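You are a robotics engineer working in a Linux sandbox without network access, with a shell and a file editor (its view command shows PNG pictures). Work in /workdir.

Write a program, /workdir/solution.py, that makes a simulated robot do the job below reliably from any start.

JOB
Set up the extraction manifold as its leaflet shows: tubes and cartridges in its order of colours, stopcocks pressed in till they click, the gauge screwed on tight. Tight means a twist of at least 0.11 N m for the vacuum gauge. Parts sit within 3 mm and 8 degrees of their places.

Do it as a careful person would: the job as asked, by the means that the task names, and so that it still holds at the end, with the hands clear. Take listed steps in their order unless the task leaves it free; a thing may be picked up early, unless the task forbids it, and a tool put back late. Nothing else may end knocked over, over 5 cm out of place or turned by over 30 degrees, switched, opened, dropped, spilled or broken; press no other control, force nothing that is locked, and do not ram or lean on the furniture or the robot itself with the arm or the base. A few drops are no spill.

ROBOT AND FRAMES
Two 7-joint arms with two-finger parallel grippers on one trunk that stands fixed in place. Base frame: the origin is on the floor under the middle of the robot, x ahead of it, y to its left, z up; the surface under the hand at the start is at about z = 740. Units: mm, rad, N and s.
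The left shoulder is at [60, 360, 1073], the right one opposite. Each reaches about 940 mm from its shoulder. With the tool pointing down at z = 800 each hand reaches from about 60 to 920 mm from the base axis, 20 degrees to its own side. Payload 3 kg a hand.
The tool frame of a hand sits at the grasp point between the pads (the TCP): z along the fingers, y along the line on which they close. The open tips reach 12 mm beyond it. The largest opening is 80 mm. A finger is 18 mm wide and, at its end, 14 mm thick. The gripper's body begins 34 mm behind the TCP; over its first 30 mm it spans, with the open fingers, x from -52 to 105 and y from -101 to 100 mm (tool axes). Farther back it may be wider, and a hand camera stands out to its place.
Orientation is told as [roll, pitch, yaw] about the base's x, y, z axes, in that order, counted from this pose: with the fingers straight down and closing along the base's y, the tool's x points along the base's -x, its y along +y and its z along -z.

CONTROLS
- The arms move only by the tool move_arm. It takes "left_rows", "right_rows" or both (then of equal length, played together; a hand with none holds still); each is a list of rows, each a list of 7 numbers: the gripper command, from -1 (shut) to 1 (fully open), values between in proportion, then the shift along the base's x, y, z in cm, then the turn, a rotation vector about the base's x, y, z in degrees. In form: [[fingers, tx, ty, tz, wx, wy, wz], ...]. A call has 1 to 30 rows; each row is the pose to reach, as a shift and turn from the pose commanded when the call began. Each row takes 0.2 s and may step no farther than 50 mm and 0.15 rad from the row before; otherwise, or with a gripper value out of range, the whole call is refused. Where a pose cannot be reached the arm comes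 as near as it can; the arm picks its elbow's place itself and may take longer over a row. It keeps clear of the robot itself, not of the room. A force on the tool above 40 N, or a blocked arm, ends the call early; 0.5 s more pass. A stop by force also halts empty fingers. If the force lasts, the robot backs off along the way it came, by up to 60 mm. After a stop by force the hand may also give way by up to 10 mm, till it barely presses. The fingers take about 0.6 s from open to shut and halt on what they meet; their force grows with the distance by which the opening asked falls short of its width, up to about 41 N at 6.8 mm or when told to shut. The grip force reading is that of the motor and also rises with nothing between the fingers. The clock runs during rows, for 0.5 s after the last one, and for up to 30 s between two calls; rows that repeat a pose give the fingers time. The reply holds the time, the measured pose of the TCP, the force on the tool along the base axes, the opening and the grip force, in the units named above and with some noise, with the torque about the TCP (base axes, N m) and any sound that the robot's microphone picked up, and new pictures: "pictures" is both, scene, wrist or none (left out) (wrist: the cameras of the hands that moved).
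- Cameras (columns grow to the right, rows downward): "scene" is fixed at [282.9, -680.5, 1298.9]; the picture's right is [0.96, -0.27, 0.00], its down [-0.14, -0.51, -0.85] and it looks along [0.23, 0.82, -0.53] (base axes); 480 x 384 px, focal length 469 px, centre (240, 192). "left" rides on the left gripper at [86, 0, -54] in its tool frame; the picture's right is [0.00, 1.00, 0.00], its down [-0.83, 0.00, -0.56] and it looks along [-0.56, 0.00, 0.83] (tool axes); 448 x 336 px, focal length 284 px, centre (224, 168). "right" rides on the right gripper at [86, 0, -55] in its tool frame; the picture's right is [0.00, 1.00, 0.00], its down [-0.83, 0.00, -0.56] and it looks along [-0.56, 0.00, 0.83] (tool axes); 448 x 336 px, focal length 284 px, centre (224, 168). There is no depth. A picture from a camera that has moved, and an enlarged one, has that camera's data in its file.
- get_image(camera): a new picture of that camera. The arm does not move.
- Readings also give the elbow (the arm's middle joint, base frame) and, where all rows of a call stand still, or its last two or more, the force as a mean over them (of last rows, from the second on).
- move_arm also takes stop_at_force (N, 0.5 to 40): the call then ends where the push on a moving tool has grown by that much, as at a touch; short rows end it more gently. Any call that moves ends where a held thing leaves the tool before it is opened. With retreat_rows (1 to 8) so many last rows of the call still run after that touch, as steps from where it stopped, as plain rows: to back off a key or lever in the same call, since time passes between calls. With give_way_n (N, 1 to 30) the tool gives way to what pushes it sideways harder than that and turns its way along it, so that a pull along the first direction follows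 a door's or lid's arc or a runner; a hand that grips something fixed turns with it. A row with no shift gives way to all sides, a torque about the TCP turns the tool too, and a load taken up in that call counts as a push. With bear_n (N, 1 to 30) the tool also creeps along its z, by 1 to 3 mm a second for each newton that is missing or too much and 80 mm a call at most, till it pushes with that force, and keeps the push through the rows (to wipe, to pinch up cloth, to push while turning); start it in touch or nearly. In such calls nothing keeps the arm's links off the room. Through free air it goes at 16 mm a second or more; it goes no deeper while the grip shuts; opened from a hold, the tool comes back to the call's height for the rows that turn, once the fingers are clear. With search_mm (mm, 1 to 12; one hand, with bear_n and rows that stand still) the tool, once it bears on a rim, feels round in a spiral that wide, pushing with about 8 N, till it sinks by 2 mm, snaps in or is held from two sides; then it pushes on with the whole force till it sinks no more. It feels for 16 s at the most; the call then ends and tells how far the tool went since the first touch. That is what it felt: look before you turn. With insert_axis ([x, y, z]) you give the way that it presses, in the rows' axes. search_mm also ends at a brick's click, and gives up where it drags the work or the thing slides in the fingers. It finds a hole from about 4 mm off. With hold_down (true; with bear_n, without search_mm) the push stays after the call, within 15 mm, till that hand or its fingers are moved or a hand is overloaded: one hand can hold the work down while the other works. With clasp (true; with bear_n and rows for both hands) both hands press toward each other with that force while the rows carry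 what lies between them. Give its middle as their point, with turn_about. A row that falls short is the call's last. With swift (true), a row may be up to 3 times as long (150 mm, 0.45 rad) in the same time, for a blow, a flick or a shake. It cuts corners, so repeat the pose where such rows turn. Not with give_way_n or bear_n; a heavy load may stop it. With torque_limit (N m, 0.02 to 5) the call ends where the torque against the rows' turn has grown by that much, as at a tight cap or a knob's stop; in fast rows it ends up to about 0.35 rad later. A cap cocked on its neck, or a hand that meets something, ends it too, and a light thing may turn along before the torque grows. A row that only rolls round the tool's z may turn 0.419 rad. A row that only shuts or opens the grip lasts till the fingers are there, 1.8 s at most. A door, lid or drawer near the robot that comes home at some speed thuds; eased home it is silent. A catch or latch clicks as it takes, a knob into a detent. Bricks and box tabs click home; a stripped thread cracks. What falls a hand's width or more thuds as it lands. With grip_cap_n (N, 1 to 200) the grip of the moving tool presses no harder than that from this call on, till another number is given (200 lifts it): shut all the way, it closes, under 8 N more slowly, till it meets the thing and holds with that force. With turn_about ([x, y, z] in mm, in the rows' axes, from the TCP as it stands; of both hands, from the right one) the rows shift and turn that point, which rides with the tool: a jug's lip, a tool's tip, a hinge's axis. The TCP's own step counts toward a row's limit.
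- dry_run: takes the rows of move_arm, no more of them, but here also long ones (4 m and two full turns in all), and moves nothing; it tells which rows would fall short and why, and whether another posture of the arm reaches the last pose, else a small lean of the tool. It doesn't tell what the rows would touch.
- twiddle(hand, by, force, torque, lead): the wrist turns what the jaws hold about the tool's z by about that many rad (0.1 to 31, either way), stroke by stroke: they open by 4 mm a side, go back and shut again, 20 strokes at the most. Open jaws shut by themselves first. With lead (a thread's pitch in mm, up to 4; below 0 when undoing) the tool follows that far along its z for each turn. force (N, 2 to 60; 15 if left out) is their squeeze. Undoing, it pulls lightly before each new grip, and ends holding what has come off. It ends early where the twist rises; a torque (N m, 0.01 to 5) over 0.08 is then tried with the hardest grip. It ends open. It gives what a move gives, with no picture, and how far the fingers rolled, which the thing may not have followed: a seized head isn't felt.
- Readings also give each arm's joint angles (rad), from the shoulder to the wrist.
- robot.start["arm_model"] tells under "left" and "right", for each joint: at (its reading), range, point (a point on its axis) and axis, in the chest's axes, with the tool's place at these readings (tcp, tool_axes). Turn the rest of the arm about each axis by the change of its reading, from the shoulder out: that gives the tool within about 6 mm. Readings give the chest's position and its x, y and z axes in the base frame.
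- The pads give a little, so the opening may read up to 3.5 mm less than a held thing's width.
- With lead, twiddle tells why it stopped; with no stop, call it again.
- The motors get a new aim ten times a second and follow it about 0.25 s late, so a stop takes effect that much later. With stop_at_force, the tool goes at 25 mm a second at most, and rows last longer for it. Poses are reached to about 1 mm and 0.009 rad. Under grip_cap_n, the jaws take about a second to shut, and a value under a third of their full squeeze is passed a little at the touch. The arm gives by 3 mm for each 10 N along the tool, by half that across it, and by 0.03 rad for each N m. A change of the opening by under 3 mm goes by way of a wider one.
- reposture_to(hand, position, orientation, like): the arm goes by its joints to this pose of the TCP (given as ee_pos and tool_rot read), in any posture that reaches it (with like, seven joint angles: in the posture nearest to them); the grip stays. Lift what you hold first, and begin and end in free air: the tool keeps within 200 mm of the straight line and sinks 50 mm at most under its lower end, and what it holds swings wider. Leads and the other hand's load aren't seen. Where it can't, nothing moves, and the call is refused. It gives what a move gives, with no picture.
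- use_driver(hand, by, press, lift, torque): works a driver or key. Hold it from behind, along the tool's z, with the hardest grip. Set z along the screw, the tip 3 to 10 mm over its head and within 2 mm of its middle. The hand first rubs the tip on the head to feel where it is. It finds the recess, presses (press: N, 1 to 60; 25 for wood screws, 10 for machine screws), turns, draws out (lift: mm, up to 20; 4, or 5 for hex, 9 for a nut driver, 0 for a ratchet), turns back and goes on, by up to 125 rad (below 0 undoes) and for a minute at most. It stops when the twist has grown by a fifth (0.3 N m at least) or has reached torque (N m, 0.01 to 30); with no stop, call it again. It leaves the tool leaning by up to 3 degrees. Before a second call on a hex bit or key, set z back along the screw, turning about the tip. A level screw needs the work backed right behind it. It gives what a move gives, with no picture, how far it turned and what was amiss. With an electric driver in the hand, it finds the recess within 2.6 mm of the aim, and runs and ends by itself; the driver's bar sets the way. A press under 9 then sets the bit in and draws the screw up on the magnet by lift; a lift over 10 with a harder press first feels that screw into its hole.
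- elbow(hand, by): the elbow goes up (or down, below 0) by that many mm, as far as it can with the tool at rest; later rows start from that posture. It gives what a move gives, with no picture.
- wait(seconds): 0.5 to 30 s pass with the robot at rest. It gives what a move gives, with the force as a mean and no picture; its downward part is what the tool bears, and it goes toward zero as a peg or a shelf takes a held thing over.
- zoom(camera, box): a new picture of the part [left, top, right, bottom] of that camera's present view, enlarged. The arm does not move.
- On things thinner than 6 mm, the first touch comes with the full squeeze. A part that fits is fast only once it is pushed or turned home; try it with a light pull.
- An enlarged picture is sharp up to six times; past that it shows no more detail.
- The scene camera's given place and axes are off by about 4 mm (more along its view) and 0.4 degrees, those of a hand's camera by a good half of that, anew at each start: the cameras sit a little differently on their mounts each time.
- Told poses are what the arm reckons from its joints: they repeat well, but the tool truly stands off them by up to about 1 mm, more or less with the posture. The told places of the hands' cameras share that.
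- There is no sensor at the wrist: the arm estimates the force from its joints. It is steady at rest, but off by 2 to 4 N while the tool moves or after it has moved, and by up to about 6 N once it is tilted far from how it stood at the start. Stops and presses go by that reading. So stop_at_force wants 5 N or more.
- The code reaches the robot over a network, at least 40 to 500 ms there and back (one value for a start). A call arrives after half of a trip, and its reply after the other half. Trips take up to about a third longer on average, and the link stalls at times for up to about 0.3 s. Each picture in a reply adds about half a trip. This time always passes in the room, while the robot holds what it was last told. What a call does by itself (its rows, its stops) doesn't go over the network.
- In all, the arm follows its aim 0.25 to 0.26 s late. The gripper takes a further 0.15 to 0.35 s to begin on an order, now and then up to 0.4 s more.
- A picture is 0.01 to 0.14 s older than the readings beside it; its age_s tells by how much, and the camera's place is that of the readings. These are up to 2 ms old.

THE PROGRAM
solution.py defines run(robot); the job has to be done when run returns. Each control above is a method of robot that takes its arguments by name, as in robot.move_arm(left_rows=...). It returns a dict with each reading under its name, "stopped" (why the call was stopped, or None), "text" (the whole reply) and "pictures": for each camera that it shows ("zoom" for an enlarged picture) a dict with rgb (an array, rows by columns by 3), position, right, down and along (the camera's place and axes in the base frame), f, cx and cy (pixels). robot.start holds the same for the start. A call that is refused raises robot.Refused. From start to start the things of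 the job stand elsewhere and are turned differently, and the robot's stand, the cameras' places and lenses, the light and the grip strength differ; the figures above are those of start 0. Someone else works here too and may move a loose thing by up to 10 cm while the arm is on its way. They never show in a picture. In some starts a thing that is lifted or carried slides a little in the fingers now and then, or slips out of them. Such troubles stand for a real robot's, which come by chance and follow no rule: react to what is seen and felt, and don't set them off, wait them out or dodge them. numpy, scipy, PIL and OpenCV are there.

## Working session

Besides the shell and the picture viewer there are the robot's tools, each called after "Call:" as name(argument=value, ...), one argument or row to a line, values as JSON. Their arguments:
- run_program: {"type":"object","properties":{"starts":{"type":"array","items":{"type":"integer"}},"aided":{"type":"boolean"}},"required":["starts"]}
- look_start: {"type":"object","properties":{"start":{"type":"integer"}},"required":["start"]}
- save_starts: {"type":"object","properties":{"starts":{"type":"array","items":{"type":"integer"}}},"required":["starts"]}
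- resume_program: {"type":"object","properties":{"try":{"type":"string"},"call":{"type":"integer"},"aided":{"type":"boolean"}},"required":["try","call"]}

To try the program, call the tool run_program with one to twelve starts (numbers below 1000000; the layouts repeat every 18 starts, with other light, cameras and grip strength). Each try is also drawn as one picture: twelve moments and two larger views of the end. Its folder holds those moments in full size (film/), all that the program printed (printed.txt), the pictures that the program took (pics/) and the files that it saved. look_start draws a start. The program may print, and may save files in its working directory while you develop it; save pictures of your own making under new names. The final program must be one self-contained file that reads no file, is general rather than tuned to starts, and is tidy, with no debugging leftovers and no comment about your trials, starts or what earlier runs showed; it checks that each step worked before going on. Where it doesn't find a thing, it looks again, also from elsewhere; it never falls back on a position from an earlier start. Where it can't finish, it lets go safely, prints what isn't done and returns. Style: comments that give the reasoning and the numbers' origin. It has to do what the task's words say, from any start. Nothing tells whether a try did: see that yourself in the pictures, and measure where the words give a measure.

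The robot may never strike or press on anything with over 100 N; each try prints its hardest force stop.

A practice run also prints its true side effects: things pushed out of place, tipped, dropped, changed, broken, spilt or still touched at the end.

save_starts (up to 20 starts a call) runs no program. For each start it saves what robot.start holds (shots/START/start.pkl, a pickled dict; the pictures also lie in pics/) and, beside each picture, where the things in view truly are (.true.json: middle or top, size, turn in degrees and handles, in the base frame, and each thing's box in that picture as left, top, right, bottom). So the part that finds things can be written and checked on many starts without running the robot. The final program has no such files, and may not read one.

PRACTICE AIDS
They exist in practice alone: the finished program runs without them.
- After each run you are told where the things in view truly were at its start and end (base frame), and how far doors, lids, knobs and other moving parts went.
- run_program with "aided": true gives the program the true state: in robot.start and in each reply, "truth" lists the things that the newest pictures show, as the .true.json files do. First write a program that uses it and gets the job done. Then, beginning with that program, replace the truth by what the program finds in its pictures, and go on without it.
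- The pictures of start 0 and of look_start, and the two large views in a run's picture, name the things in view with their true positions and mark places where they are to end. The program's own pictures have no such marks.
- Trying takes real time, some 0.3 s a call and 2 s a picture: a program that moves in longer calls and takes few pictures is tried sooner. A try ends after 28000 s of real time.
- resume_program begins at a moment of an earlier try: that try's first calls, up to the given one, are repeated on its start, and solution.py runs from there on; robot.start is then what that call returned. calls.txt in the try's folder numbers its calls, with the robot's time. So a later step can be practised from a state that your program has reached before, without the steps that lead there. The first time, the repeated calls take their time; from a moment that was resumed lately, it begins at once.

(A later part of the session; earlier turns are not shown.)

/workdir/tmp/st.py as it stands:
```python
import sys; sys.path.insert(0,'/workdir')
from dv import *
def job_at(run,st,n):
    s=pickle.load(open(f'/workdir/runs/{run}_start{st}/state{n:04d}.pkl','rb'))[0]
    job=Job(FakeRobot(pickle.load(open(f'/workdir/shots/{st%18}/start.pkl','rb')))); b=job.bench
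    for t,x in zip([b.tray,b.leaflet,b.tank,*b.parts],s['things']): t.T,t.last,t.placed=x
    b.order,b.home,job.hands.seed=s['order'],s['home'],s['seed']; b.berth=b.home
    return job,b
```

```bash
cd /workdir; sed -n 48,112p src/e_bench.py; cat tmp/t68.py; cat tmp/t69.py; cat devlog.py | head -150
```

```text
        """How it may be turned after a fall, in steps of 12 degrees: anyhow if it is slender, else tipped a little."""
        tips = [about(about(Z, way) @ X, tilt) for tilt in range(0, 181 if self.slender else 37, 12)
                for way in np.arange(0, 360, 12 / max(np.sin(np.radians(tilt)), 0.01))]
        if not self.slender:
            return [tip @ self.T[:3, :3] for tip in tips]
        return [tip @ about(Z, roll) for tip in tips for roll in range(0, 360, 360 if self.colour else 60)]

    def lose(self):
        if self.T is not None:
            self.T, self.last, self.placed, self.propped = None, self.middle, False, False


class Room:
    """The obstacles and the floors under them as they stand at one moment."""

    def __init__(self, solids, floors):
        self.solids, self.floors, self.reliefs = solids, floors, {}

    def relief(self, margin, over_floor=None):
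        """The heights with a margin. Over the floors it may be another one, and beside them it is between the two."""
        over_floor = margin if over_floor is None else over_floor
        if (margin, over_floor) not in self.reliefs:
            beside = over_floor * Z + (margin + over_floor) / 2 * (X + Y)
            solids = [solid.grown(margin) for solid in self.solids] + [solid.grown(beside) for solid in self.floors]
            self.reliefs[margin, over_floor] = Relief(solids, TABLE + over_floor)
        return self.reliefs[margin, over_floor]


class Bench:
    def __init__(self):
        self.tray, self.leaflet = Thing('tray', TRAY), Thing('leaflet', LEAFLET)
        self.tank, self.carrier = Thing('tank', TANK), Thing('carrier', CARRIER)
        self.lid, self.gauge = Thing('lid', LID), Thing('gauge', GAUGE)
        self.tubes = [Thing('tube', TUBES[colour], colour) for colour in COLOURS]
        self.stopcocks = [Thing('stopcock', STOPCOCK) for _ in PLACES]
        self.cartridges = [Thing('cartridge', CARTRIDGES[colour], colour) for colour in COLOURS]
        self.parts = [self.carrier, *self.tubes, self.lid, *self.stopcocks, *self.cartridges, self.gauge]
        self.order = None               # the leaflet's colours, from left to right
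        self.home = self.berth = None   # the pose in which the tank belongs, and the one that it is bound for

    def room(self, but=(), finished=False):
        """The room without some things; if `finished`, with the whole manifold at home and where it is bound for."""
        things = [thing for thing in (self.leaflet, self.tank, *self.parts) if thing not in but]
        solids = self.tray.solids()[5:] + [solid for thing in things for solid in thing.solids()]
        if finished:
            solids += [solid.at(T) for T in (self.home, self.berth) for solid in MANIFOLD_BULK]
        return Room(solids, self.tray.solids()[:5])

    def aboard(self):
        """The tank, and all that is mounted on it or has fallen onto it."""
        over = box((-44, 44), (-98, 98), (0, 300)).at(self.tank.T)
        return [self.tank] + [part for part in self.parts
                              if part.placed or part.T is not None and over.distance(part.middle) < 0]

    def stand_tank(self, T):
        """Takes note that the tank stands there, flat on the tray."""
        change = flat(T, TABLE + TRAY_DEPTH) @ np.linalg.inv(self.tank.T)
        for thing in self.aboard():
            thing.T = change @ thing.T

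    def lay_tray(self, T):
        """Takes note that the tray has slid there, with the loose parts that are on it."""
        change = flat(T, TABLE + TRAY_DEPTH) @ np.linalg.inv(self.tray.T)
        loose = [part for part in self.parts if part.T is not None and part not in self.aboard()]
        for thing in [self.tray] + [part for part in loose if self.ground(part.middle) > TABLE]:
import sys; sys.path.insert(0,'/workdir/tmp')
from st import *
R=pickle.load(open('tmp/sock.pkl','rb')); E={}
for st,y,n,inn,F,port,T,vd,scr in R:
    v=View.__new__(View); v.__dict__.update(vd); v.eye=v.camera[:3,3]; scr=[Solid(*s) for s in scr]
    def add(k,P): E.setdefault(k,[]).append(((P[:3,3]-inn)@F)[:2])
    mean=pose((port+T)[:3,3]/2,T[:3,:3])
    add('port',port); add('meas',T); add('mean',mean)
    for nm,P in (('port',port),('meas',T),('mean',mean)):
        for sp in ((.8,2,1),(.2,2,1)):
            Q,q=fit(STOPCOCK,P,[v],3,(*sp,.1,.1,3),F,scr,rounds=4); add(f'{nm}+fit{sp}',Q if q>SEEN else P)
for k,e in E.items():
    e=np.array(e); r=np.linalg.norm(e,axis=1); print(f'{k:26}',e.mean(0),e.std(0),np.percentile(r,[50,75,90,100]),(r<1.5).mean().round(2))
import sys; sys.path.insert(0,'/workdir/tmp')
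from st import *
job,b=job_at('038',119,392); sc=job.stopcock_at(69); print(show(sc.T),show(job.port(69)))
ims=[]
for n in (420,423,427,455):
    th,T0,T,V,A,S=load(f'runs/038_start119/v{n:04d}_grip.pkl'); print(V[0].camera[:3,2],V[0].eye,carry(T,-9.8*Z),T[:3,2], A[0][2][:3,2],A[0][2][:3,3])
    ims.append(draw(V[0],[(th.shape,T)]+[(STOPCOCK,sc.T)]*(n>420),2)[:,224:-224])
save('a1',ims,4)


# ---- development only ----
import pickle as _pickle, time as _time, base64 as _b64, traceback as _tb
np.set_printoptions(suppress=True, precision=2, linewidth=220)
class D: drop=(); picks={}; done=(); calls=0; last=0; t=0; truth=[]; pics=0; state=None; skip=(); t0=_time.process_time(); out=None; bench=None
def log(*a):
    if D.out is None: D.out=open('log.txt','w')
    print(f'[{D.calls} {D.t:.0f}s]',*a,file=D.out,flush=True)
def keep(name, *things): _pickle.dump(things, open(name + '.pkl', 'wb'))
def vdump(v): return dict(rgb=v.rgb, f=v.f, cx=v.centre[0], cy=v.centre[1], camera=v.camera, clear=v.clear)
def extra(r): return [l[:110] for l in r['text'].split('\n') if l and not l.startswith(('left', 'right', 'chest', 'time', 'picture', 'zoom', 'stops so', 'hardest', 'fingers rolled', 'strokes'))]
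def say(a, what=''):
    log(f"{what} {a.name} p{a.tool[:3,3].round(1)} z{a.tool[:3,2].round(2)} F{a.reply[a.name+'_contact_force']} gap {a.gap} gf {a.reply[a.name+'_grasp_force']}")
class Spy:
    def __init__(s,r): s.r=r; s.start=r.start; s.Refused=r.Refused
    def __getattr__(s,n):
        def f(*a,**k):
            r=getattr(s.r,n)(*a,**k); D.calls+=1
            if n!='zoom': D.last=D.calls
            if n in('zoom','get_image'): D.pics+=1
            D.t=r.get('time',D.t); D.truth=r.get('truth') or D.truth
            if n not in('zoom','get_image') and extra(r): log('     !',n,extra(r))
            return r
        return f
_C={'stopcock':(5,0,8),'cartridge':(0,0,28),'tank':(0,-29,66),'lid':(0,0,21.5),'carrier':(0,0,56),'gauge':(0,0,16),'tube':(0,0,50)}
def vs(thing,T=None):
    T=thing.T if T is None else T
    if T is None: return 'None'
    c=carry(T,_C[thing.kind]); key={'tube':'collection'}.get(thing.kind,thing.kind); L=[t for t in D.truth if key in t['name']]
    s=f'at {c.round(0)} tilt {angle(T[:3,2],Z):.0f}'
    if L:
        t=min(L,key=lambda t:np.linalg.norm(t['centre']-c)); s+=f" ERR {(c-t['centre']).round(1)} ttilt {t['tilt']}"
        if thing.kind in('tank','lid','carrier'): s+=f" dyaw {wrapped(heading(T[:3,1])-t['yaw'],180):.1f}"
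    return s
def wrap(cls,name):
    def deco(g):
        f=getattr(cls,name); setattr(cls,name,lambda self,*a,**k:g(f,self,*a,**k))
    return deco
_fit=fit; _shares=[]
def fit(*a,**k):
    T,q=_fit(*a,**k); _shares.append(round(q,2)); return T,q
def _views(tag,thing,views,T0):
    keep(f'v{D.calls:04d}_{tag}',thing.kind,thing.colour,T0,thing.T,[vdump(v) for v in views],[(a.white,a.tool,a.grip) for a in D.arms],[(s.T,s.half,s.round) for s in D.bench.room([thing]).solids])
@wrap(Eyes,'measure')
def _(f,self,thing,views,*a):
    T0=thing.T; _shares.clear()
    if thing.slender and not (thing.upright or thing.propped): return f(self,thing,views,*a)
    r=f(self,thing,views,*a); _views('measure',thing,views,T0)
    log(f'  measure {thing.name} {_shares} moved {(thing.T-T0)[:3,3].round(1)} {np.degrees(rotvec(thing.T[:3,:3]@T0[:3,:3].T)).round(0)}',vs(thing)); return r
@wrap(Eyes,'locate')
def _(f,self,thing,view,point):
    _shares.clear(); r=f(self,thing,view,point); _views('locate',thing,[view],pose(point)); log(f'  locate {thing.name} {_shares[1::2]} {r} p {point.round(0)}',vs(thing)); return r
@wrap(Eyes,'examine')
def _(f,self,thing,point):
    global fit
    V=[]; g=fit
    def fit(sh,T,views,*a,**k): V[:]=views; return g(sh,T,views,*a,**k)
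    _shares.clear(); T0=thing.T
    try: r=f(self,thing,point)
    finally: fit=g
    _views('examine',thing,V,pose(point)); keep(f'v{D.calls:04d}_truth',D.truth); log(f'  EXAMINE {thing.name} {_shares[1::2]} {r} p {point.round(0)}',vs(thing),'propped' if thing.propped else ''); return r
@wrap(Eyes,'measure_grip')
def _(f,self,arm,socket=None):
    th=arm.load; T0=th.T; S0=socket and socket.T; _shares.clear(); look=arm.look; V=[]
    arm.look=lambda *a:(V.append(look(*a)),V[-1])[1]
    r=f(self,arm,socket); del arm.look; _views('grip',th,V,T0); R=arm.tool[:3,:3].T
    log(f'  grip {th.name} {_shares} slid {(R@(carry(th.T,th.core)-carry(T0,th.core))).round(1)} {np.degrees(R@rotvec(th.T[:3,:3]@T0[:3,:3].T)).round(0)}',vs(th),f'socket {(socket.T-S0)[:3,3].round(1)} '+vs(socket) if socket else '')
    return r
@wrap(Hands,'plan')
def _(f,self,thing,seat=None,arm=None,room=None):
    p=f(self,thing,seat,arm,room)
    if arm and p.arm: g=p.grasp; log(f'  grasp {thing.name} {arm.name} cost {p.cost:.1f} toolz {g.tools[0][:3,2].round(2)} w {g.widths[0]:.0f} axis {g.grips[0][:3,2].round(2)} at {g.grips[0][:3,3].round(1)}')
    return p
@wrap(Hands,'take')
def _(f,self,thing,*a,**k):
    log('PICK',thing.name); return f(self,thing,*a,**k)
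@wrap(Hands,'pick')
def _(f,self,thing,*a,**k):
    r=f(self,thing,*a,**k); say(r[0],'  holds'); arm=r[0]
    key=thing.kind+('2' if thing.kind=='stopcock' and thing.from_hole else ''); D.picks[key]=D.picks.get(key,0)+1
    for kk,n,dz in D.drop:
        if (kk,n)==(key,D.picks[key]):
            log('TEST DROP',thing.name,dz); arm.move(shifted(arm.tool,(dz-45)*Z),step=12); arm.load=None
            arm.move(arm.tool,opening=arm.gap+7,hold=3); arm.move(shifted(arm.tool,(110-dz)*Z),step=15); arm.load=thing; arm.move(arm.tool,opening=0,hold=4)
    return r
@wrap(Hands,'lower')
def _(f,self,arm,place,force,step):
    th=arm.load; r=f(self,arm,place,force,step); say(arm,f'  lower {th.name} off {(th.T-place)[:3,3].round(1)}'); return r
@wrap(Hands,'shift')
def _(f,self,part,*a):
    log('SHIFT',part.name); return f(self,part,*a)
@wrap(Arm,'lift_elbow')
def _(f,self):
    n=D.calls; j=self.joints; T=self.tool; f(self)
    if D.calls>n: log('  ELBOW',self.name,'planned/before/after z',self.kinematics(np.r_[self.solve([T])[0],[j],[self.joints]])[2][:,2,3].round(),self.joints.round(1),'tool off',round(apart(T,self.tool),1))
@wrap(Arm,'swing')
def _(f,self,*a):
    log('  swing',self.name); return f(self,*a)
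_print=print
def print(*a,**k):
    if 'file' not in k and str(a[0]).startswith(('Trouble','Stopping')):
        s=_tb.format_exc().strip(); log('TROUBLE',s.split('\n')[-1] if 'Trouble' in s.split('\n')[-1] else s)
    _print(*a,**k)
@wrap(Hands,'let_go')
def _(f,self,arm,*a):
    if arm.load is None: say(arm,'  dragged')
    return f(self,arm,*a)
def _things(b): return [b.tray,b.leaflet,b.tank,*b.parts]
@wrap(Job,'attempt')
def _(f,self,step,*a):
    b=self.bench; name=step.__name__; key=(name,)+tuple(getattr(x,'colour',x) for x in a if not isinstance(x,(dict,list,np.ndarray)))
    if name in D.skip or key in D.done: return None
    if name not in('move_tank','drag'):
        keep(f'state{D.last:04d}',dict(things=[(t.T,t.last,t.placed) for t in _things(b)],order=b.order,home=b.home,seed=self.hands.seed,done=self.done,
            arms=[(x.mount,x.white,x.opening,x in self.mover.parked,x.clicks) for x in self.mover.arms],calls=D.last))
    log('STEP',*key,*[x[:3,3].round() for x in a if isinstance(x,np.ndarray) and x.ndim==2],f'state{D.last} cpu {_time.process_time()-D.t0:.0f} pics {D.pics}')
    f(self,step,*a)
    if name in('sink_carrier','stand_tube','close_lid'): self.done[key]=None
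@wrap(Hands,'drag')
def _(f,self,place):
    log('DRAG to',(place-self.bench.home)[:2,3].round()); f(self,place)
@wrap(Job,'do')
def _(f,self):
    try: f(self)
    except Exception: log(_tb.format_exc()); raise
@wrap(Hands,'press')
def _(f,self,top):
    log('PRESS',top.round()); return f(self,top)
@wrap(Job,'review')
def _(f,self):
    log('REVIEW'); return f(self)
@wrap(Job,'__init__')
def _(f,self,robot):
    if D.state:
        r=robot.get_image(camera='left'); robot.start=dict(robot.start,pictures={'left':r['pictures']['left'],'right':robot.get_image(camera='right')['pictures']['right']})
    f(self,robot); self.done={}; D.bench=self.bench; D.arms=self.mover.arms
    if D.state:
        s=_pickle.loads(_b64.b64decode(D.state))[0]; b=self.bench
        for t,x in zip(_things(b),s['things']): t.T,t.last,t.placed=x
        b.order,b.home,self.hands.seed,self.done=s['order'],s['home'],s['seed'],s['done']; b.berth=b.home; D.calls+=s['calls']; D.done=set(self.done)
        for a,x in zip(self.mover.arms,s['arms']):
            a.mount,a.white,a.opening=x[:3]; a.clicks=x[4]
            if x[3]: self.mover.parked.add(a)
        self.eyes.survey=lambda:None
_run=run
def run(robot):
    try: _run(Spy(robot))
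    except Exception: log(_tb.format_exc()); print(_tb.format_exc()[-700:])
    print(f'robot {D.t:.0f}s cpu {_time.process_time()-D.t0:.0f}s calls {D.calls} pics {D.pics}')
```

```bash
cd /workdir; cat src/b_fitting.py
```

```text
# --------------------------------------------------------------------------------------------------
# Pictures, and fitting a shape's outline to them
# --------------------------------------------------------------------------------------------------

# What changes across an edge, as weights on (brightness, red against green, yellow against blue)
# for the inner side against the outer one. ANY takes a change of whatever kind.
BRIGHT, DARK, ANY = (1, 0, 0), (-1, 0, 0), (0, 0, 0)


def sample(image, pixels):
    """The image at these (column, row) places; pixel centres lie at halves."""
    if not pixels.size:
        return np.zeros(pixels.shape[:-1] + image.shape[2:], image.dtype)
    where = np.ascontiguousarray(np.clip(pixels, -9, 1e4).reshape(-1, pixels.shape[-2], 2) - 0.5, np.float32)
    values = cv2.remap(image, where, None, cv2.INTER_LINEAR, borderMode=cv2.BORDER_REPLICATE)
    return values.reshape(pixels.shape[:-1] + image.shape[2:])


def tones(rgb):
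    """Brightness and two colour differences of white-balanced pixels (white is 1).

    The differences are divided by the brightness, so that shade does not change them; the 0.15
    keeps the grain of dark pixels from counting as colour.
    """
    r, g, b = np.moveaxis(rgb, -1, 0)
    light = (r + g + b) / 3
    return np.stack([light, (r - g) / (light + 0.15), ((r + g) / 2 - b) / (light + 0.15)], -1)


def contrast(fall, change):
    """How strongly these falls of the tones show the expected change."""
    fall = fall * np.float32((1.0, 0.8, 0.8))           # the colour differences are the grainier
    return np.where(change.any(-1), (fall * np.float32(change)).sum(-1), np.sqrt((fall * fall).sum(-1)))


class View:
    """A picture with its camera's pose (axes: right, down, along), less what the fingers cover."""

    def __init__(self, picture, camera, white, covers=()):
        self.rgb, self.camera, self.eye = picture['rgb'], camera, camera[:3, 3]
        self.f, self.centre = picture['f'], np.array([picture['cx'], picture['cy']])
        self.tones = tones(cv2.GaussianBlur(self.rgb.astype(np.float32), (0, 0), 0.8) / np.float32(white))
        self.clear = np.zeros(self.rgb.shape[:2], np.uint8)
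        self.clear[4:-4, 4:-4] = 1
        for solid in covers:
            corners = np.clip(self.pixels(solid.skin(1000)), -2e4, 2e4).astype(np.int32)
            cv2.fillConvexPoly(self.clear, cv2.convexHull(corners), 0)

    def depth(self, points):
        return (points - self.eye) @ self.camera[:3, 2]

    def pixels(self, points):
        q = (np.asarray(points, float) - self.eye) @ self.camera[:3, :3]
        return self.centre + self.f * q[..., :2] / np.maximum(q[..., 2:], 1e-3)

    def point(self, pixels, height):
        """Where the pixels' lines of sight come down to that height."""
        sight = (np.asarray(pixels) - self.centre) / self.f @ self.camera[:3, :2].T + self.camera[:3, 2]
        return self.eye + sight * (height - self.eye[2]) / np.minimum(sight[..., 2:], -1e-3)

    def scale(self, height):
        """How many mm a pixel covers at that height."""
        return np.linalg.norm(self.point(self.centre, height) - self.eye) / self.f

    def shows(self, points, screens=()):
        """Which points are in the picture, and hidden neither by the fingers nor by the screens."""
        points = np.asarray(points, float)
        seen = sample(self.clear, self.pixels(points)) > 0
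        for solid in screens:
            if seen.any():
                seen[seen] = ~solid.hides(self.eye, points[seen])
        return seen

    def at(self, points):
        return sample(self.tones, self.pixels(points))

    def across(self, points, tangents, inward):
        """The directions in the picture along edges, and across them from the inside out."""
        start = self.pixels(points)
        along = unit(self.pixels(points + 0.1 * tangents) - start)
        normal = along[:, ::-1] * (1, -1)
        side = (normal * (self.pixels(points + 0.1 * inward) - start)).sum(1, keepdims=True)
        return along, np.where(side > 0, -normal, normal)


class Shape:
    """A thing's solids, and those of its edges that show well in a picture."""

    def __init__(self):
        self.solids, self.marks, self.boxes, self.barrels = [], [], [], []

    def line(self, start, end, inward, change, face=(0, 0, 0), step=2.0):
        """A straight edge; if it lies on a face, that face's normal tells from where it is seen."""
        start, end = np.asarray(start, float), np.asarray(end, float)
        n = max(3, int(np.linalg.norm(end - start) / step))
        for t in (np.arange(n) + 0.5) / n:
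            self.marks.append([start + t * (end - start), unit(end - start), inward, change, face])

    def polygon(self, corners, change, face=Z, step=2.0):
        """The sides of a convex patch on a face."""
        corners = np.asarray(corners, float)
        for start, end in zip(corners, np.roll(corners, -1, 0)):
            inward = unit(np.cross(face, end - start))
            self.line(start, end, inward * np.sign(inward @ (corners.mean(0) - start)), change, face, step)

    def circle(self, centre, radius, change, count=24):
        """A circle on a face that looks along z."""
        for t in np.arange(count) * 2 * np.pi / count:
            out = np.array([np.cos(t), np.sin(t), 0])
            self.marks.append([centre + radius * out, np.cross(Z, out), -out, change, Z])

    def band(self, z, radius, inward, change, count=32):
        """The border of a band of colour round a barrel; `inward` is +1 if the band lies above it."""
        for t in np.arange(count) * 2 * np.pi / count:
            out = np.array([np.cos(t), np.sin(t), 0])
            self.marks.append([z * Z + radius * out, np.cross(Z, out), inward * Z, change, out])

    def block(self, solid, change, bevel=0.0, step=2.0):
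        self.solids.append(solid)
        self.boxes.append((solid, change, bevel, step))

    def barrel(self, low, high, radius, change, ends=(True, True), step=1.5):
        """A cylinder along z; `ends` tells whether its low and its high rim belong to its outline."""
        self.solids.append(rod(low * Z, high * Z, radius))
        self.barrels.append((low, high, radius, change, ends, step))

    def outline(self, eye):
        """Points, tangents, inward directions and changes of the edges that are seen from the eye."""
        parts = []

        def add(points, tangents, inward, change):
            parts.append(np.stack(np.broadcast_arrays(points, tangents, inward, np.array(change, float)), 1))

        if self.marks:
            marks = np.array(self.marks, float)
            facing = (unit(eye - marks[:, 0]) * marks[:, 4]).sum(1)
            parts.append(marks[(facing > 0.25) | ~marks[:, 4].any(1), :4])
        for solid, change, bevel, step in self.boxes:
            R, half, e = solid.T[:3, :3], solid.half, carry(inverse(solid.T), eye)
            for k, s, t in itertools.product(range(3), (-1, 1), (-1, 1)):
                i, j = (k + 1) % 3, (k + 2) % 3
                if (s * e[i] > half[i]) != (t * e[j] > half[j]):        # one face shows, one does not
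                    along, corner = np.eye(3)[k], np.zeros(3)
                    corner[i], corner[j] = s * (half[i] - bevel), t * (half[j] - bevel)
                    out = unit(np.cross(along, e - corner))
                    out *= np.sign(out @ corner)
                    reach = half[k] - bevel - 0.5
                    ticks = np.linspace(-reach, reach, max(3, int(2 * reach / step)))[:, None]
                    add(carry(solid.T, corner + bevel * out + ticks * along), R @ along, -R @ out, change)
        for low, high, radius, change, ends, step in self.barrels:
            off = np.hypot(eye[0], eye[1])
            if off > 1.2 * radius:
                ticks = np.linspace(low + 0.7, high - 0.7, max(3, int((high - low) / step)))[:, None]
                for side in (-1, 1):
                    t = np.arctan2(eye[1], eye[0]) + side * np.arccos(radius / off)
                    out = np.array([np.cos(t), np.sin(t), 0])
                    add(radius * out + ticks * Z, Z, -out, change)
            t = np.linspace(0, 2 * np.pi, max(12, int(2 * np.pi * radius / step * 1.3)), endpoint=False)
            out = np.column_stack([np.cos(t), np.sin(t), 0 * t])
            for z, sign, used in ((low, -1, ends[0]), (high, 1, ends[1])):
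                rim = radius * out + z * Z
                sight = unit(eye - rim)
                wall = (sight * out).sum(1)
                keep = ((wall > 0) != (sign * sight[:, 2] > 0)) & (np.abs(wall) > 0.12) & used
                add(rim[keep], np.cross(Z, out[keep]), -out[keep] - sign * Z, change)
        edges = np.concatenate(parts)
        for solid in self.solids:
            edges = edges[~solid.grown(-0.35).hides(eye, edges[:, 0])]      # shrunk, to spare its own outline
        return edges


class Trace:
    """The steps in a picture that lie across a shape's edges, within `reach` mm of each edge point."""

    def __init__(self, shape, T, view, reach, screens=()):
        edges = shape.outline(carry(inverse(T), view.eye))
        edges = edges[view.shows(carry(T, edges[:, 0]), screens)]
        self.view, self.local = view, edges[:, 0]
        if not len(edges):
            return
        points, R = carry(T, self.local), T[:3, :3]
        self.start, self.scale = view.pixels(points), view.depth(points) / view.f       # mm a pixel
        along, self.normal = view.across(points, edges[:, 1] @ R.T, edges[:, 2] @ R.T)
        half = int(np.clip(reach / np.median(self.scale), 3, 70)) + 2
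        steps = np.arange(-half, half + 1.0)
        ray = self.start[:, None] + steps[:, None] * self.normal[:, None]
        profile = sum(sample(view.tones, ray + k * along[:, None]) for k in (-2, -1, 0, 1, 2)) / 5
        strength = contrast(profile[:, :-2] - profile[:, 2:], edges[:, None, 3])
        before, here, after = strength[:, :-2], strength[:, 1:-1], strength[:, 2:]
        bend = np.minimum(before - 2 * here + after, -1e-6)
        self.offset = (steps[2:-2] + np.clip((before - after) / (2 * bend), -0.5, 0.5)) * self.scale[:, None]
        # A step of a twentieth of white counts half: grain stays well below it.
        self.weight = np.where((here >= before) & (here > after) & (here > 0),
                               here ** 2 / (here ** 2 + 0.05 ** 2), 0)

    def moved(self, points):
        """How far these places of the edge points lie from where they were traced, across the edge."""
        return ((self.view.pixels(points) - self.start) * self.normal).sum(-1) * self.scale

    def pull(self, moved, width):
        """For each point, how far off the likeliest step is, and how much it counts."""
        gap = self.offset - moved[:, None]
        width = np.maximum(width, 0.7 * self.scale)[:, None]
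        w = self.weight * np.exp(-0.5 * (gap / width) ** 2)
        total = w.sum(1)
        return (w * gap).sum(1) / (total + 1e-9), total / (total + 0.3), w.max(1)


def nudged(T, step, pivot):
    """The pose shifted by step[:3] and turned about the pivot by the rotation vector step[3:] (deg)."""
    R = Rotation.from_rotvec(np.radians(step[3:])).as_matrix()
    return pose(pivot + R @ (T[:3, 3] - pivot) + step[:3], R @ T[:3, :3])


def fit(shape, guess, views, reach, spread, basis=np.eye(3), screens=(), pivot=(0, 0, 0), rounds=3):
    """The pose near the guess at which the shape's edges lie on steps in the pictures.

    `spread` tells how far the guess may be off along and about the columns of `basis`, turning about
    the shape's point `pivot`. Each edge point is drawn to the steps near it, and "near" shrinks from
    `reach` to a fifth of a mm. Returns the pose and the share of edge points that found a step.
    """
    frame_ = np.kron(np.eye(2), basis) * np.asarray(spread, float)
    pivot = carry(guess, pivot)
    T, state, share = guess, np.zeros(6), 0.0
    for round_ in range(rounds):
        near = max(reach / 2.5 ** round_, 0.6)
        traces = [t for t in (Trace(shape, T, v, near, screens) for v in views) if len(t.local)]
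        if sum(len(t.local) for t in traces) < 8:
            return T, 0.0
        for width in np.geomspace(near / 2, max(near / 8, 0.2), 7):
            probes = [nudged(guess, frame_ @ (state + 1e-3 * e), pivot) for e in np.eye(6)]
            normal, drive, found = np.eye(6), -state, []
            for trace in traces:
                moved = trace.moved(carry(T, trace.local))
                slope = np.array([trace.moved(carry(P, trace.local)) - moved for P in probes]).T / 1e-3
                gap, weight, best = trace.pull(moved, width)
                # Neighbouring points share their errors, so each counts as if it were 0.5 mm off.
                weight = weight / (0.5 ** 2 + trace.scale ** 2)
                normal, drive = normal + (slope.T * weight) @ slope, drive + slope.T @ (weight * gap)
                found.append(best)
            state = state + np.linalg.solve(normal, drive)
            T = nudged(guess, frame_ @ state, pivot)
        share = float(np.concatenate(found).mean())
    return T, share


def search(shape, guesses, views, span, step):
    """Each guess, shifted to its best place on a grid that reaches `span` along x, y and z, as (score, pose)
    and the best first.

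    The score, up to 1, tells how many of the shape's edge points have the right change of tone
    between one step inside and one step outside of them.
    """
    ticks = [np.arange(-(s // step), s // step + 1) * step for s in span]
    shifts = np.stack(np.meshgrid(*ticks), -1).reshape(-1, 3)

    def scores(T, places, most):
        total, seen = np.zeros(len(places)), np.full(len(places), 1e-9)
        for view in views:
            edges = shape.outline(carry(inverse(T), view.eye))
            if not len(edges):
                continue
            edges = edges[np.linspace(0, len(edges) - 1, most).astype(int)]
            points = carry(T, edges[:, 0])
            normal = view.across(points, edges[:, 1] @ T[:3, :3].T, edges[:, 2] @ T[:3, :3].T)[1]
            normal *= np.maximum(0.8 * step * view.f / view.depth(points), 1.2)[:, None]
            pixels = view.pixels(places[:, None] + points)
            fall = contrast(sample(view.tones, pixels - normal) - sample(view.tones, pixels + normal), edges[:, 3])
            clear = sample(view.clear, pixels)
            total += (clear * fall / (np.abs(fall) + 0.1)).mean(1)
            seen += clear.mean(1)
        return total / np.maximum(seen, 0.8)

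    found = []
    for T in guesses:
        # A first pass with few edge points leaves only the promising places for the full count.
        places = shifts[np.argsort(-scores(T, shifts, 40))[:150]] if len(shifts) > 300 else shifts
        score = scores(T, places, 160)
        found.append((score.max(), shifted(T, places[score.argmax()])))
    return sorted(found, key=lambda hit: -hit[0])
```

```bash
cd /workdir; cat lg.sh; grep -n "TROUBLE" runs/038_start*/log.txt | cut -c1-200; ./lg.sh 038 119 392 470 200
```

```text
#!/bin/bash
# lg.sh run start from to : log lines between call numbers
awk -v a=$3 -v b=$4 '{ if (match($0,/^\[[0-9]+/)) n=substr($0,2,RLENGTH-1)+0; if(n>=a&&n<=b) print }' /workdir/runs/$1_start$2/log.txt | sed -E 's/ +/ /g; s/! move_arm \["?.?stopped in row ([0-9]+) \((left|right) hand\): the force on the tool changed by as much as was asked[^]]*(, .heard[^]]*)?\]/touch \1\3/; s/; the commanded pose is now the measured one//; s/\[ /[/g; s/ \]/]/g; s/<run_path>.Trouble: //; s/np.float64//g' | cut -c1-${5:-220}
runs/038_start108/log.txt:102:[202 571s] TROUBLE <run_path>.Trouble: the fingers met something on their way down to the stopcock
runs/038_start108/log.txt:154:[316 865s] TROUBLE <run_path>.Trouble: the fingers missed the stopcock
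runs/038_start108/log.txt:266:[532 1364s] TROUBLE <run_path>.Trouble: the green cartridge is not where it should be
runs/038_start108/log.txt:315:[645 1655s] TROUBLE <run_path>.Trouble: the green cartridge is not where it should be
runs/038_start110/log.txt:176:[353 816s] TROUBLE <run_path>.Trouble: the left hand has no room to take the stopcock
runs/038_start111/log.txt:108:[227 612s] TROUBLE <run_path>.Trouble: the right hand has no room to take the stopcock
runs/038_start111/log.txt:171:[360 1035s] TROUBLE <run_path>.Trouble: the stopcock is not where it should be
runs/038_start111/log.txt:175:[383 1136s] TROUBLE <run_path>.Trouble: no hand can get there to look
runs/038_start111/log.txt:178:[404 1221s] TROUBLE <run_path>.Trouble: no hand can get there to look
runs/038_start111/log.txt:182:[426 1303s] TROUBLE <run_path>.Trouble: no hand can get there to look
runs/038_start111/log.txt:185:[447 1386s] TROUBLE <run_path>.Trouble: no hand can get there to look
runs/038_start111/log.txt:190:[473 1490s] TROUBLE <run_path>.Trouble: no hand can get there to look
runs/038_start111/log.txt:193:[494 1573s] TROUBLE <run_path>.Trouble: no hand can get there to look
runs/038_start111/log.txt:197:[516 1661s] TROUBLE <run_path>.Trouble: no hand can get there to look
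runs/038_start111/log.txt:215:[516 1661s] TROUBLE <run_path>.Trouble: it went wrong 8 times over
runs/038_start113/log.txt:19:[36 88s] TROUBLE <run_path>.Trouble: the fingers missed the carrier
runs/038_start116/log.txt:253:[511 1167s] TROUBLE <run_path>.Trouble: the green cartridge slipped out of the fingers
runs/038_start119/log.txt:207:[401 921s] TROUBLE <run_path>.Trouble: the red cartridge slipped out of the fingers
runs/038_start119/log.txt:245:[465 1045s] TROUBLE <run_path>.Trouble: the red cartridge is not where it should be
runs/038_start122/log.txt:197:[410 873s] TROUBLE <run_path>.Trouble: the stopcock is off its place
runs/038_start124/log.txt:19:[38 94s] TROUBLE <run_path>.Trouble: the fingers missed the carrier
runs/038_start124/log.txt:226:[467 1110s] TROUBLE <run_path>.Trouble: the right hand has no room to take the blue cartridge
runs/038_start125/log.txt:74:[139 314s] TROUBLE <run_path>.Trouble: the green cartridge is not where it should be
[393 884s] measure green cartridge [0.75] moved [-2.3 0. -1.2] [1. 1. 0.] at [549. 81. 943.] tilt 1
[393 884s] STEP plug_cartridge red 69.0 state392 cpu 202 pics 89
[393 884s] SHIFT red cartridge
[393 884s] PICK red cartridge
[395 899s] locate red cartridge [0.51, 0.51, 0.48, 0.36, 0.43, 0.31, 0.26, 0.25, 0.22, 0.31] True p [647. -49. 756.] at [636. -44. 755.] tilt 87
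[395 899s] grasp red cartridge right cost 3.9 toolz [-0.25 0.03 -0.97] w 21 axis [0.96 -0. -0.29] at [-27.5 -0. 17.6]
[400 910s] holds right p[638.8 -44.3 809.6] z[-0.25 0.02 -0.97] F[2.1, -0.3, -0.4] gap 13.9 gf 33.3
[401 921s] ! move_arm ['stopped in row 9 (right hand): the held thing left the tool']
[401 921s] TROUBLE the red cartridge slipped out of the fingers
[412 947s] EXAMINE red cartridge [0.33, 0.61, 0.2, 0.51, 0.25, 0.13, 0.18, 0.19, 0.33, 0.32, 0.05] True p [681. -187. 751.] at [660. -176. 757.] tilt 83 
[412 947s] PICK red cartridge
[414 968s] locate red cartridge [0.7, 0.71, 0.48, 0.71, 0.45, 0.35, 0.21, 0.38, 0.35, 0.37] True p [670. -181. 758.] at [660. -176. 757.] tilt 83
[414 968s] grasp red cartridge right cost 5.7 toolz [-0.51 0.27 -0.82] w 26 axis [-0.74 -0. -0.67] at [27.6 0. 38.1]
[419 981s] holds right p[674.1 -183.7 813.4] z[-0.51 0.26 -0.82] F[2.0, -1.6, -0.4] gap 13.9 gf 34.3
[420 981s] grip red cartridge [0.79, 0.8] slid [1.1 0.1 -0.6] [-0. 1. 0.] at [659. -176. 803.] tilt 84 
[423 988s] grip red cartridge [0.56, 0.44, 0.4] slid [0. 0.2 -0.4] [0. -2. -0.] at [552. 178. 966.] tilt 2 socket [0. 0. -1.4] at [547. 178. 898.] tilt 0
[425 992s] touch 8
[425 992s] lower red cartridge off [-1.3 0.2 13.2] right p[542.7 178.6 971.] z[0.73 -0.05 -0.68] F[-0.8, -1.8, 1.8] gap 13.9 gf 34.3
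[427 993s] grip red cartridge [0.7, 0.46, 0.42] slid [0.4 0.1 -0.4] [0. 0. -0.] at [550. 178. 957.] tilt 0 socket [0.8 0.1 -0.6] at [548. 178. 897.] tilt 0
[429 997s] touch 8
[429 997s] lower red cartridge off [0.7 0.1 15.4] right p[545.6 178.2 972.5] z[0.74 -0.04 -0.67] F[-0.7, -1.0, 2.0] gap 13.9 gf 34.1
[431 998s] grip red cartridge [0.66, 0.62, 0.51] slid [0.2 0.1 -0.3] [0. -1. -0.] at [552. 178. 958.] tilt 0 socket [0.5 0.2 -0.6] at [548. 178. 897.] tilt 0
[433 1002s] touch 9
[433 1002s] lower red cartridge off [0.4 -0. 16.] right p[548.3 178.2 972.5] z[0.73 -0.04 -0.68] F[-0.9, -1.2, 2.5] gap 13.9 gf 33.4
[435 1003s] grip red cartridge [0.67, 0.68, 0.45] slid [0.2 0. -0.2] [0. -0. -0.] at [555. 178. 958.] tilt 1 socket [0.2 -0.4 -0.3] at [548. 178. 897.] tilt 0
[437 1007s] touch 9
[437 1007s] lower red cartridge off [0.7 0.5 16.2] right p[545.3 178.6 972.4] z[0.72 -0.04 -0.69] F[-0.4, -2.3, 2.8] gap 13.9 gf 34.0
[439 1008s] grip red cartridge [0.69, 0.64, 0.53] slid [0.2 -0. -0.2] [0. -0. -0.] at [551. 178. 958.] tilt 0 socket [0.4 -0.1 0.1] at [549. 178. 897.] tilt 0
[441 1012s] touch 10
[441 1012s] lower red cartridge off [0. 0.7 16.5] right p[548.5 180.1 972.8] z[0.72 -0.04 -0.69] F[-0.8, -2.3, 4.1] gap 13.9 gf 34.0
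[443 1013s] grip red cartridge [0.7, 0.7, 0.51] slid [0.1 0. -0.2] [0. -0. -0.] at [555. 180. 959.] tilt 1 socket [0.1 -0.2 -0.1] at [549. 178. 897.] tilt 0
[445 1017s] touch 10
[445 1017s] lower red cartridge off [-0.1 -0.3 16.6] right p[546.5 175.9 972.7] z[0.72 -0.05 -0.7] F[0.7, -2.4, 2.2] gap 13.9 gf 33.9
[447 1018s] grip red cartridge [0.72, 0.72, 0.51] slid [0.2 -0. -0.2] [0. -0. -0.] at [552. 176. 959.] tilt 0 socket [0.2 0.6 0.1] at [549. 178. 897.] tilt 0
[449 1022s] touch 9
[449 1022s] lower red cartridge off [0.4 0.8 16.6] right p[547.5 180.7 972.8] z[0.72 -0.03 -0.7] F[0.8, -1.3, 3.1] gap 13.9 gf 34.3
[451 1023s] grip red cartridge [0.72, 0.71, 0.49] slid [-0. -0. -0.] [0. 0. -0.] at [553. 180. 958.] tilt 0 socket [-0.1 -0.4 -0.4] at [549. 178. 896.] tilt 0
[453 1027s] touch 10
[453 1027s] lower red cartridge off [-0.2 -0.1 16.7] right p[548.7 175.9 972.5] z[0.72 -0.04 -0.7] F[1.1, -1.9, 2.2] gap 13.9 gf 33.8
[455 1028s] grip red cartridge [0.73, 0.73, 0.47] slid [0. 0. -0.1] [-0. -1. 0.] at [555. 176. 958.] tilt 1 socket [0.1 0.6 0.1] at [549. 178. 896.] tilt 0
[457 1033s] touch 15
[457 1033s] lower red cartridge off [0.3 0.2 6.8] right p[552.5 178.3 962.7] z[0.71 -0.04 -0.71] F[0.6, -1.2, 2.5] gap 13.9 gf 34.3
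[458 1035s] ! move_arm ['heard: thud']
[461 1038s] measure red cartridge [0.12] moved [0. 0. 0.] [0. 0. 0.] at [552. 178. 944.] tilt 0
[463 1042s] measure red cartridge [0.11] moved [0. 0. 0.] [0. 0. 0.] at [552. 178. 944.] tilt 0
[465 1045s] measure red cartridge [0.2] moved [0. 0. 0.] [0. 0. 0.] at [552. 178. 944.] tilt 0
[465 1045s] TROUBLE the red cartridge is not where it should be
[470 1058s] ELBOW right planned/before/after z [1362. 1323. 1359.] [-0.3 -0.7 -0.3 2.6 -0.2 1.3 -0.4] tool off 0.8
```

```bash
cd /workdir; grep -n "STEP plug" runs/038_start108/log.txt | cut -c1-150; cat tmp/t67.py
```

```text
215:[447 1191s] STEP plug_cartridge yellow 29.0 state446 cpu 315 pics 96
231:[474 1252s] STEP plug_cartridge green -29.0 state473 cpu 326 pics 102
362:[727 1836s] STEP plug_cartridge red 69.0 state726 cpu 445 pics 158
372:[748 1894s] STEP plug_cartridge blue -69.0 state747 cpu 459 pics 162
import sys; sys.path.insert(0,'/workdir/tmp')
from st import *
import re
rows=[]
for d in sorted(glob.glob('runs/038_start*'))+sorted(glob.glob('runs/034_start*')):
    run,st=d[5:8],int(d.split('start')[1]); L=open(d+'/log.txt').read().split('STEP ')
    for blk in L:
        m=re.match(r'plug_cartridge (\w+) (\S+) state(\d+)',blk)
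        if not m or 'DRAG' in blk or 'TROUBLE' in blk: continue
        job,b=job_at(run,st,int(m[3])); y=float(m[2]); sc=job.stopcock_at(y)
        G=[int(l[1:].split()[0]) for l in blk.split('\n') if 'socket' in l]; offs=re.findall(r'lower \w+ cartridge off \[(.*?)\]',blk)
        off=np.array(offs[-1].split(),float)
        th,T0,T,V,A,S=load(f'{d}/v{G[-1]:04d}_grip.pkl')
        s=min((s for s in S if s.round and abs(s.half[0]-7)<.01),key=lambda s:np.linalg.norm(s.T[:3,3]-sc.middle))
        F=axes(Z,V[0].camera[:3,2]); inn=s.T[:3,3]+F@PROBES[len(G)-1]+off
        th,T0,T,V,A,S=load(f'{d}/v{G[0]:04d}_grip.pkl')
        scr=b.room([sc,b.lid,next(c for c in b.cartridges if c.colour==m[1])]).solids
        rows.append((st,y,len(G),inn,F,job.port(y),sc.T,V[0],scr))
pickle.dump([r[:7]+(dict(rgb=r[7].rgb,f=r[7].f,centre=r[7].centre,camera=r[7].camera,clear=r[7].clear,tones=r[7].tones),[(s.T,s.half,s.round) for s in r[8]]) for r in rows],open('tmp/sock.pkl','wb'))
print(len(rows))
```

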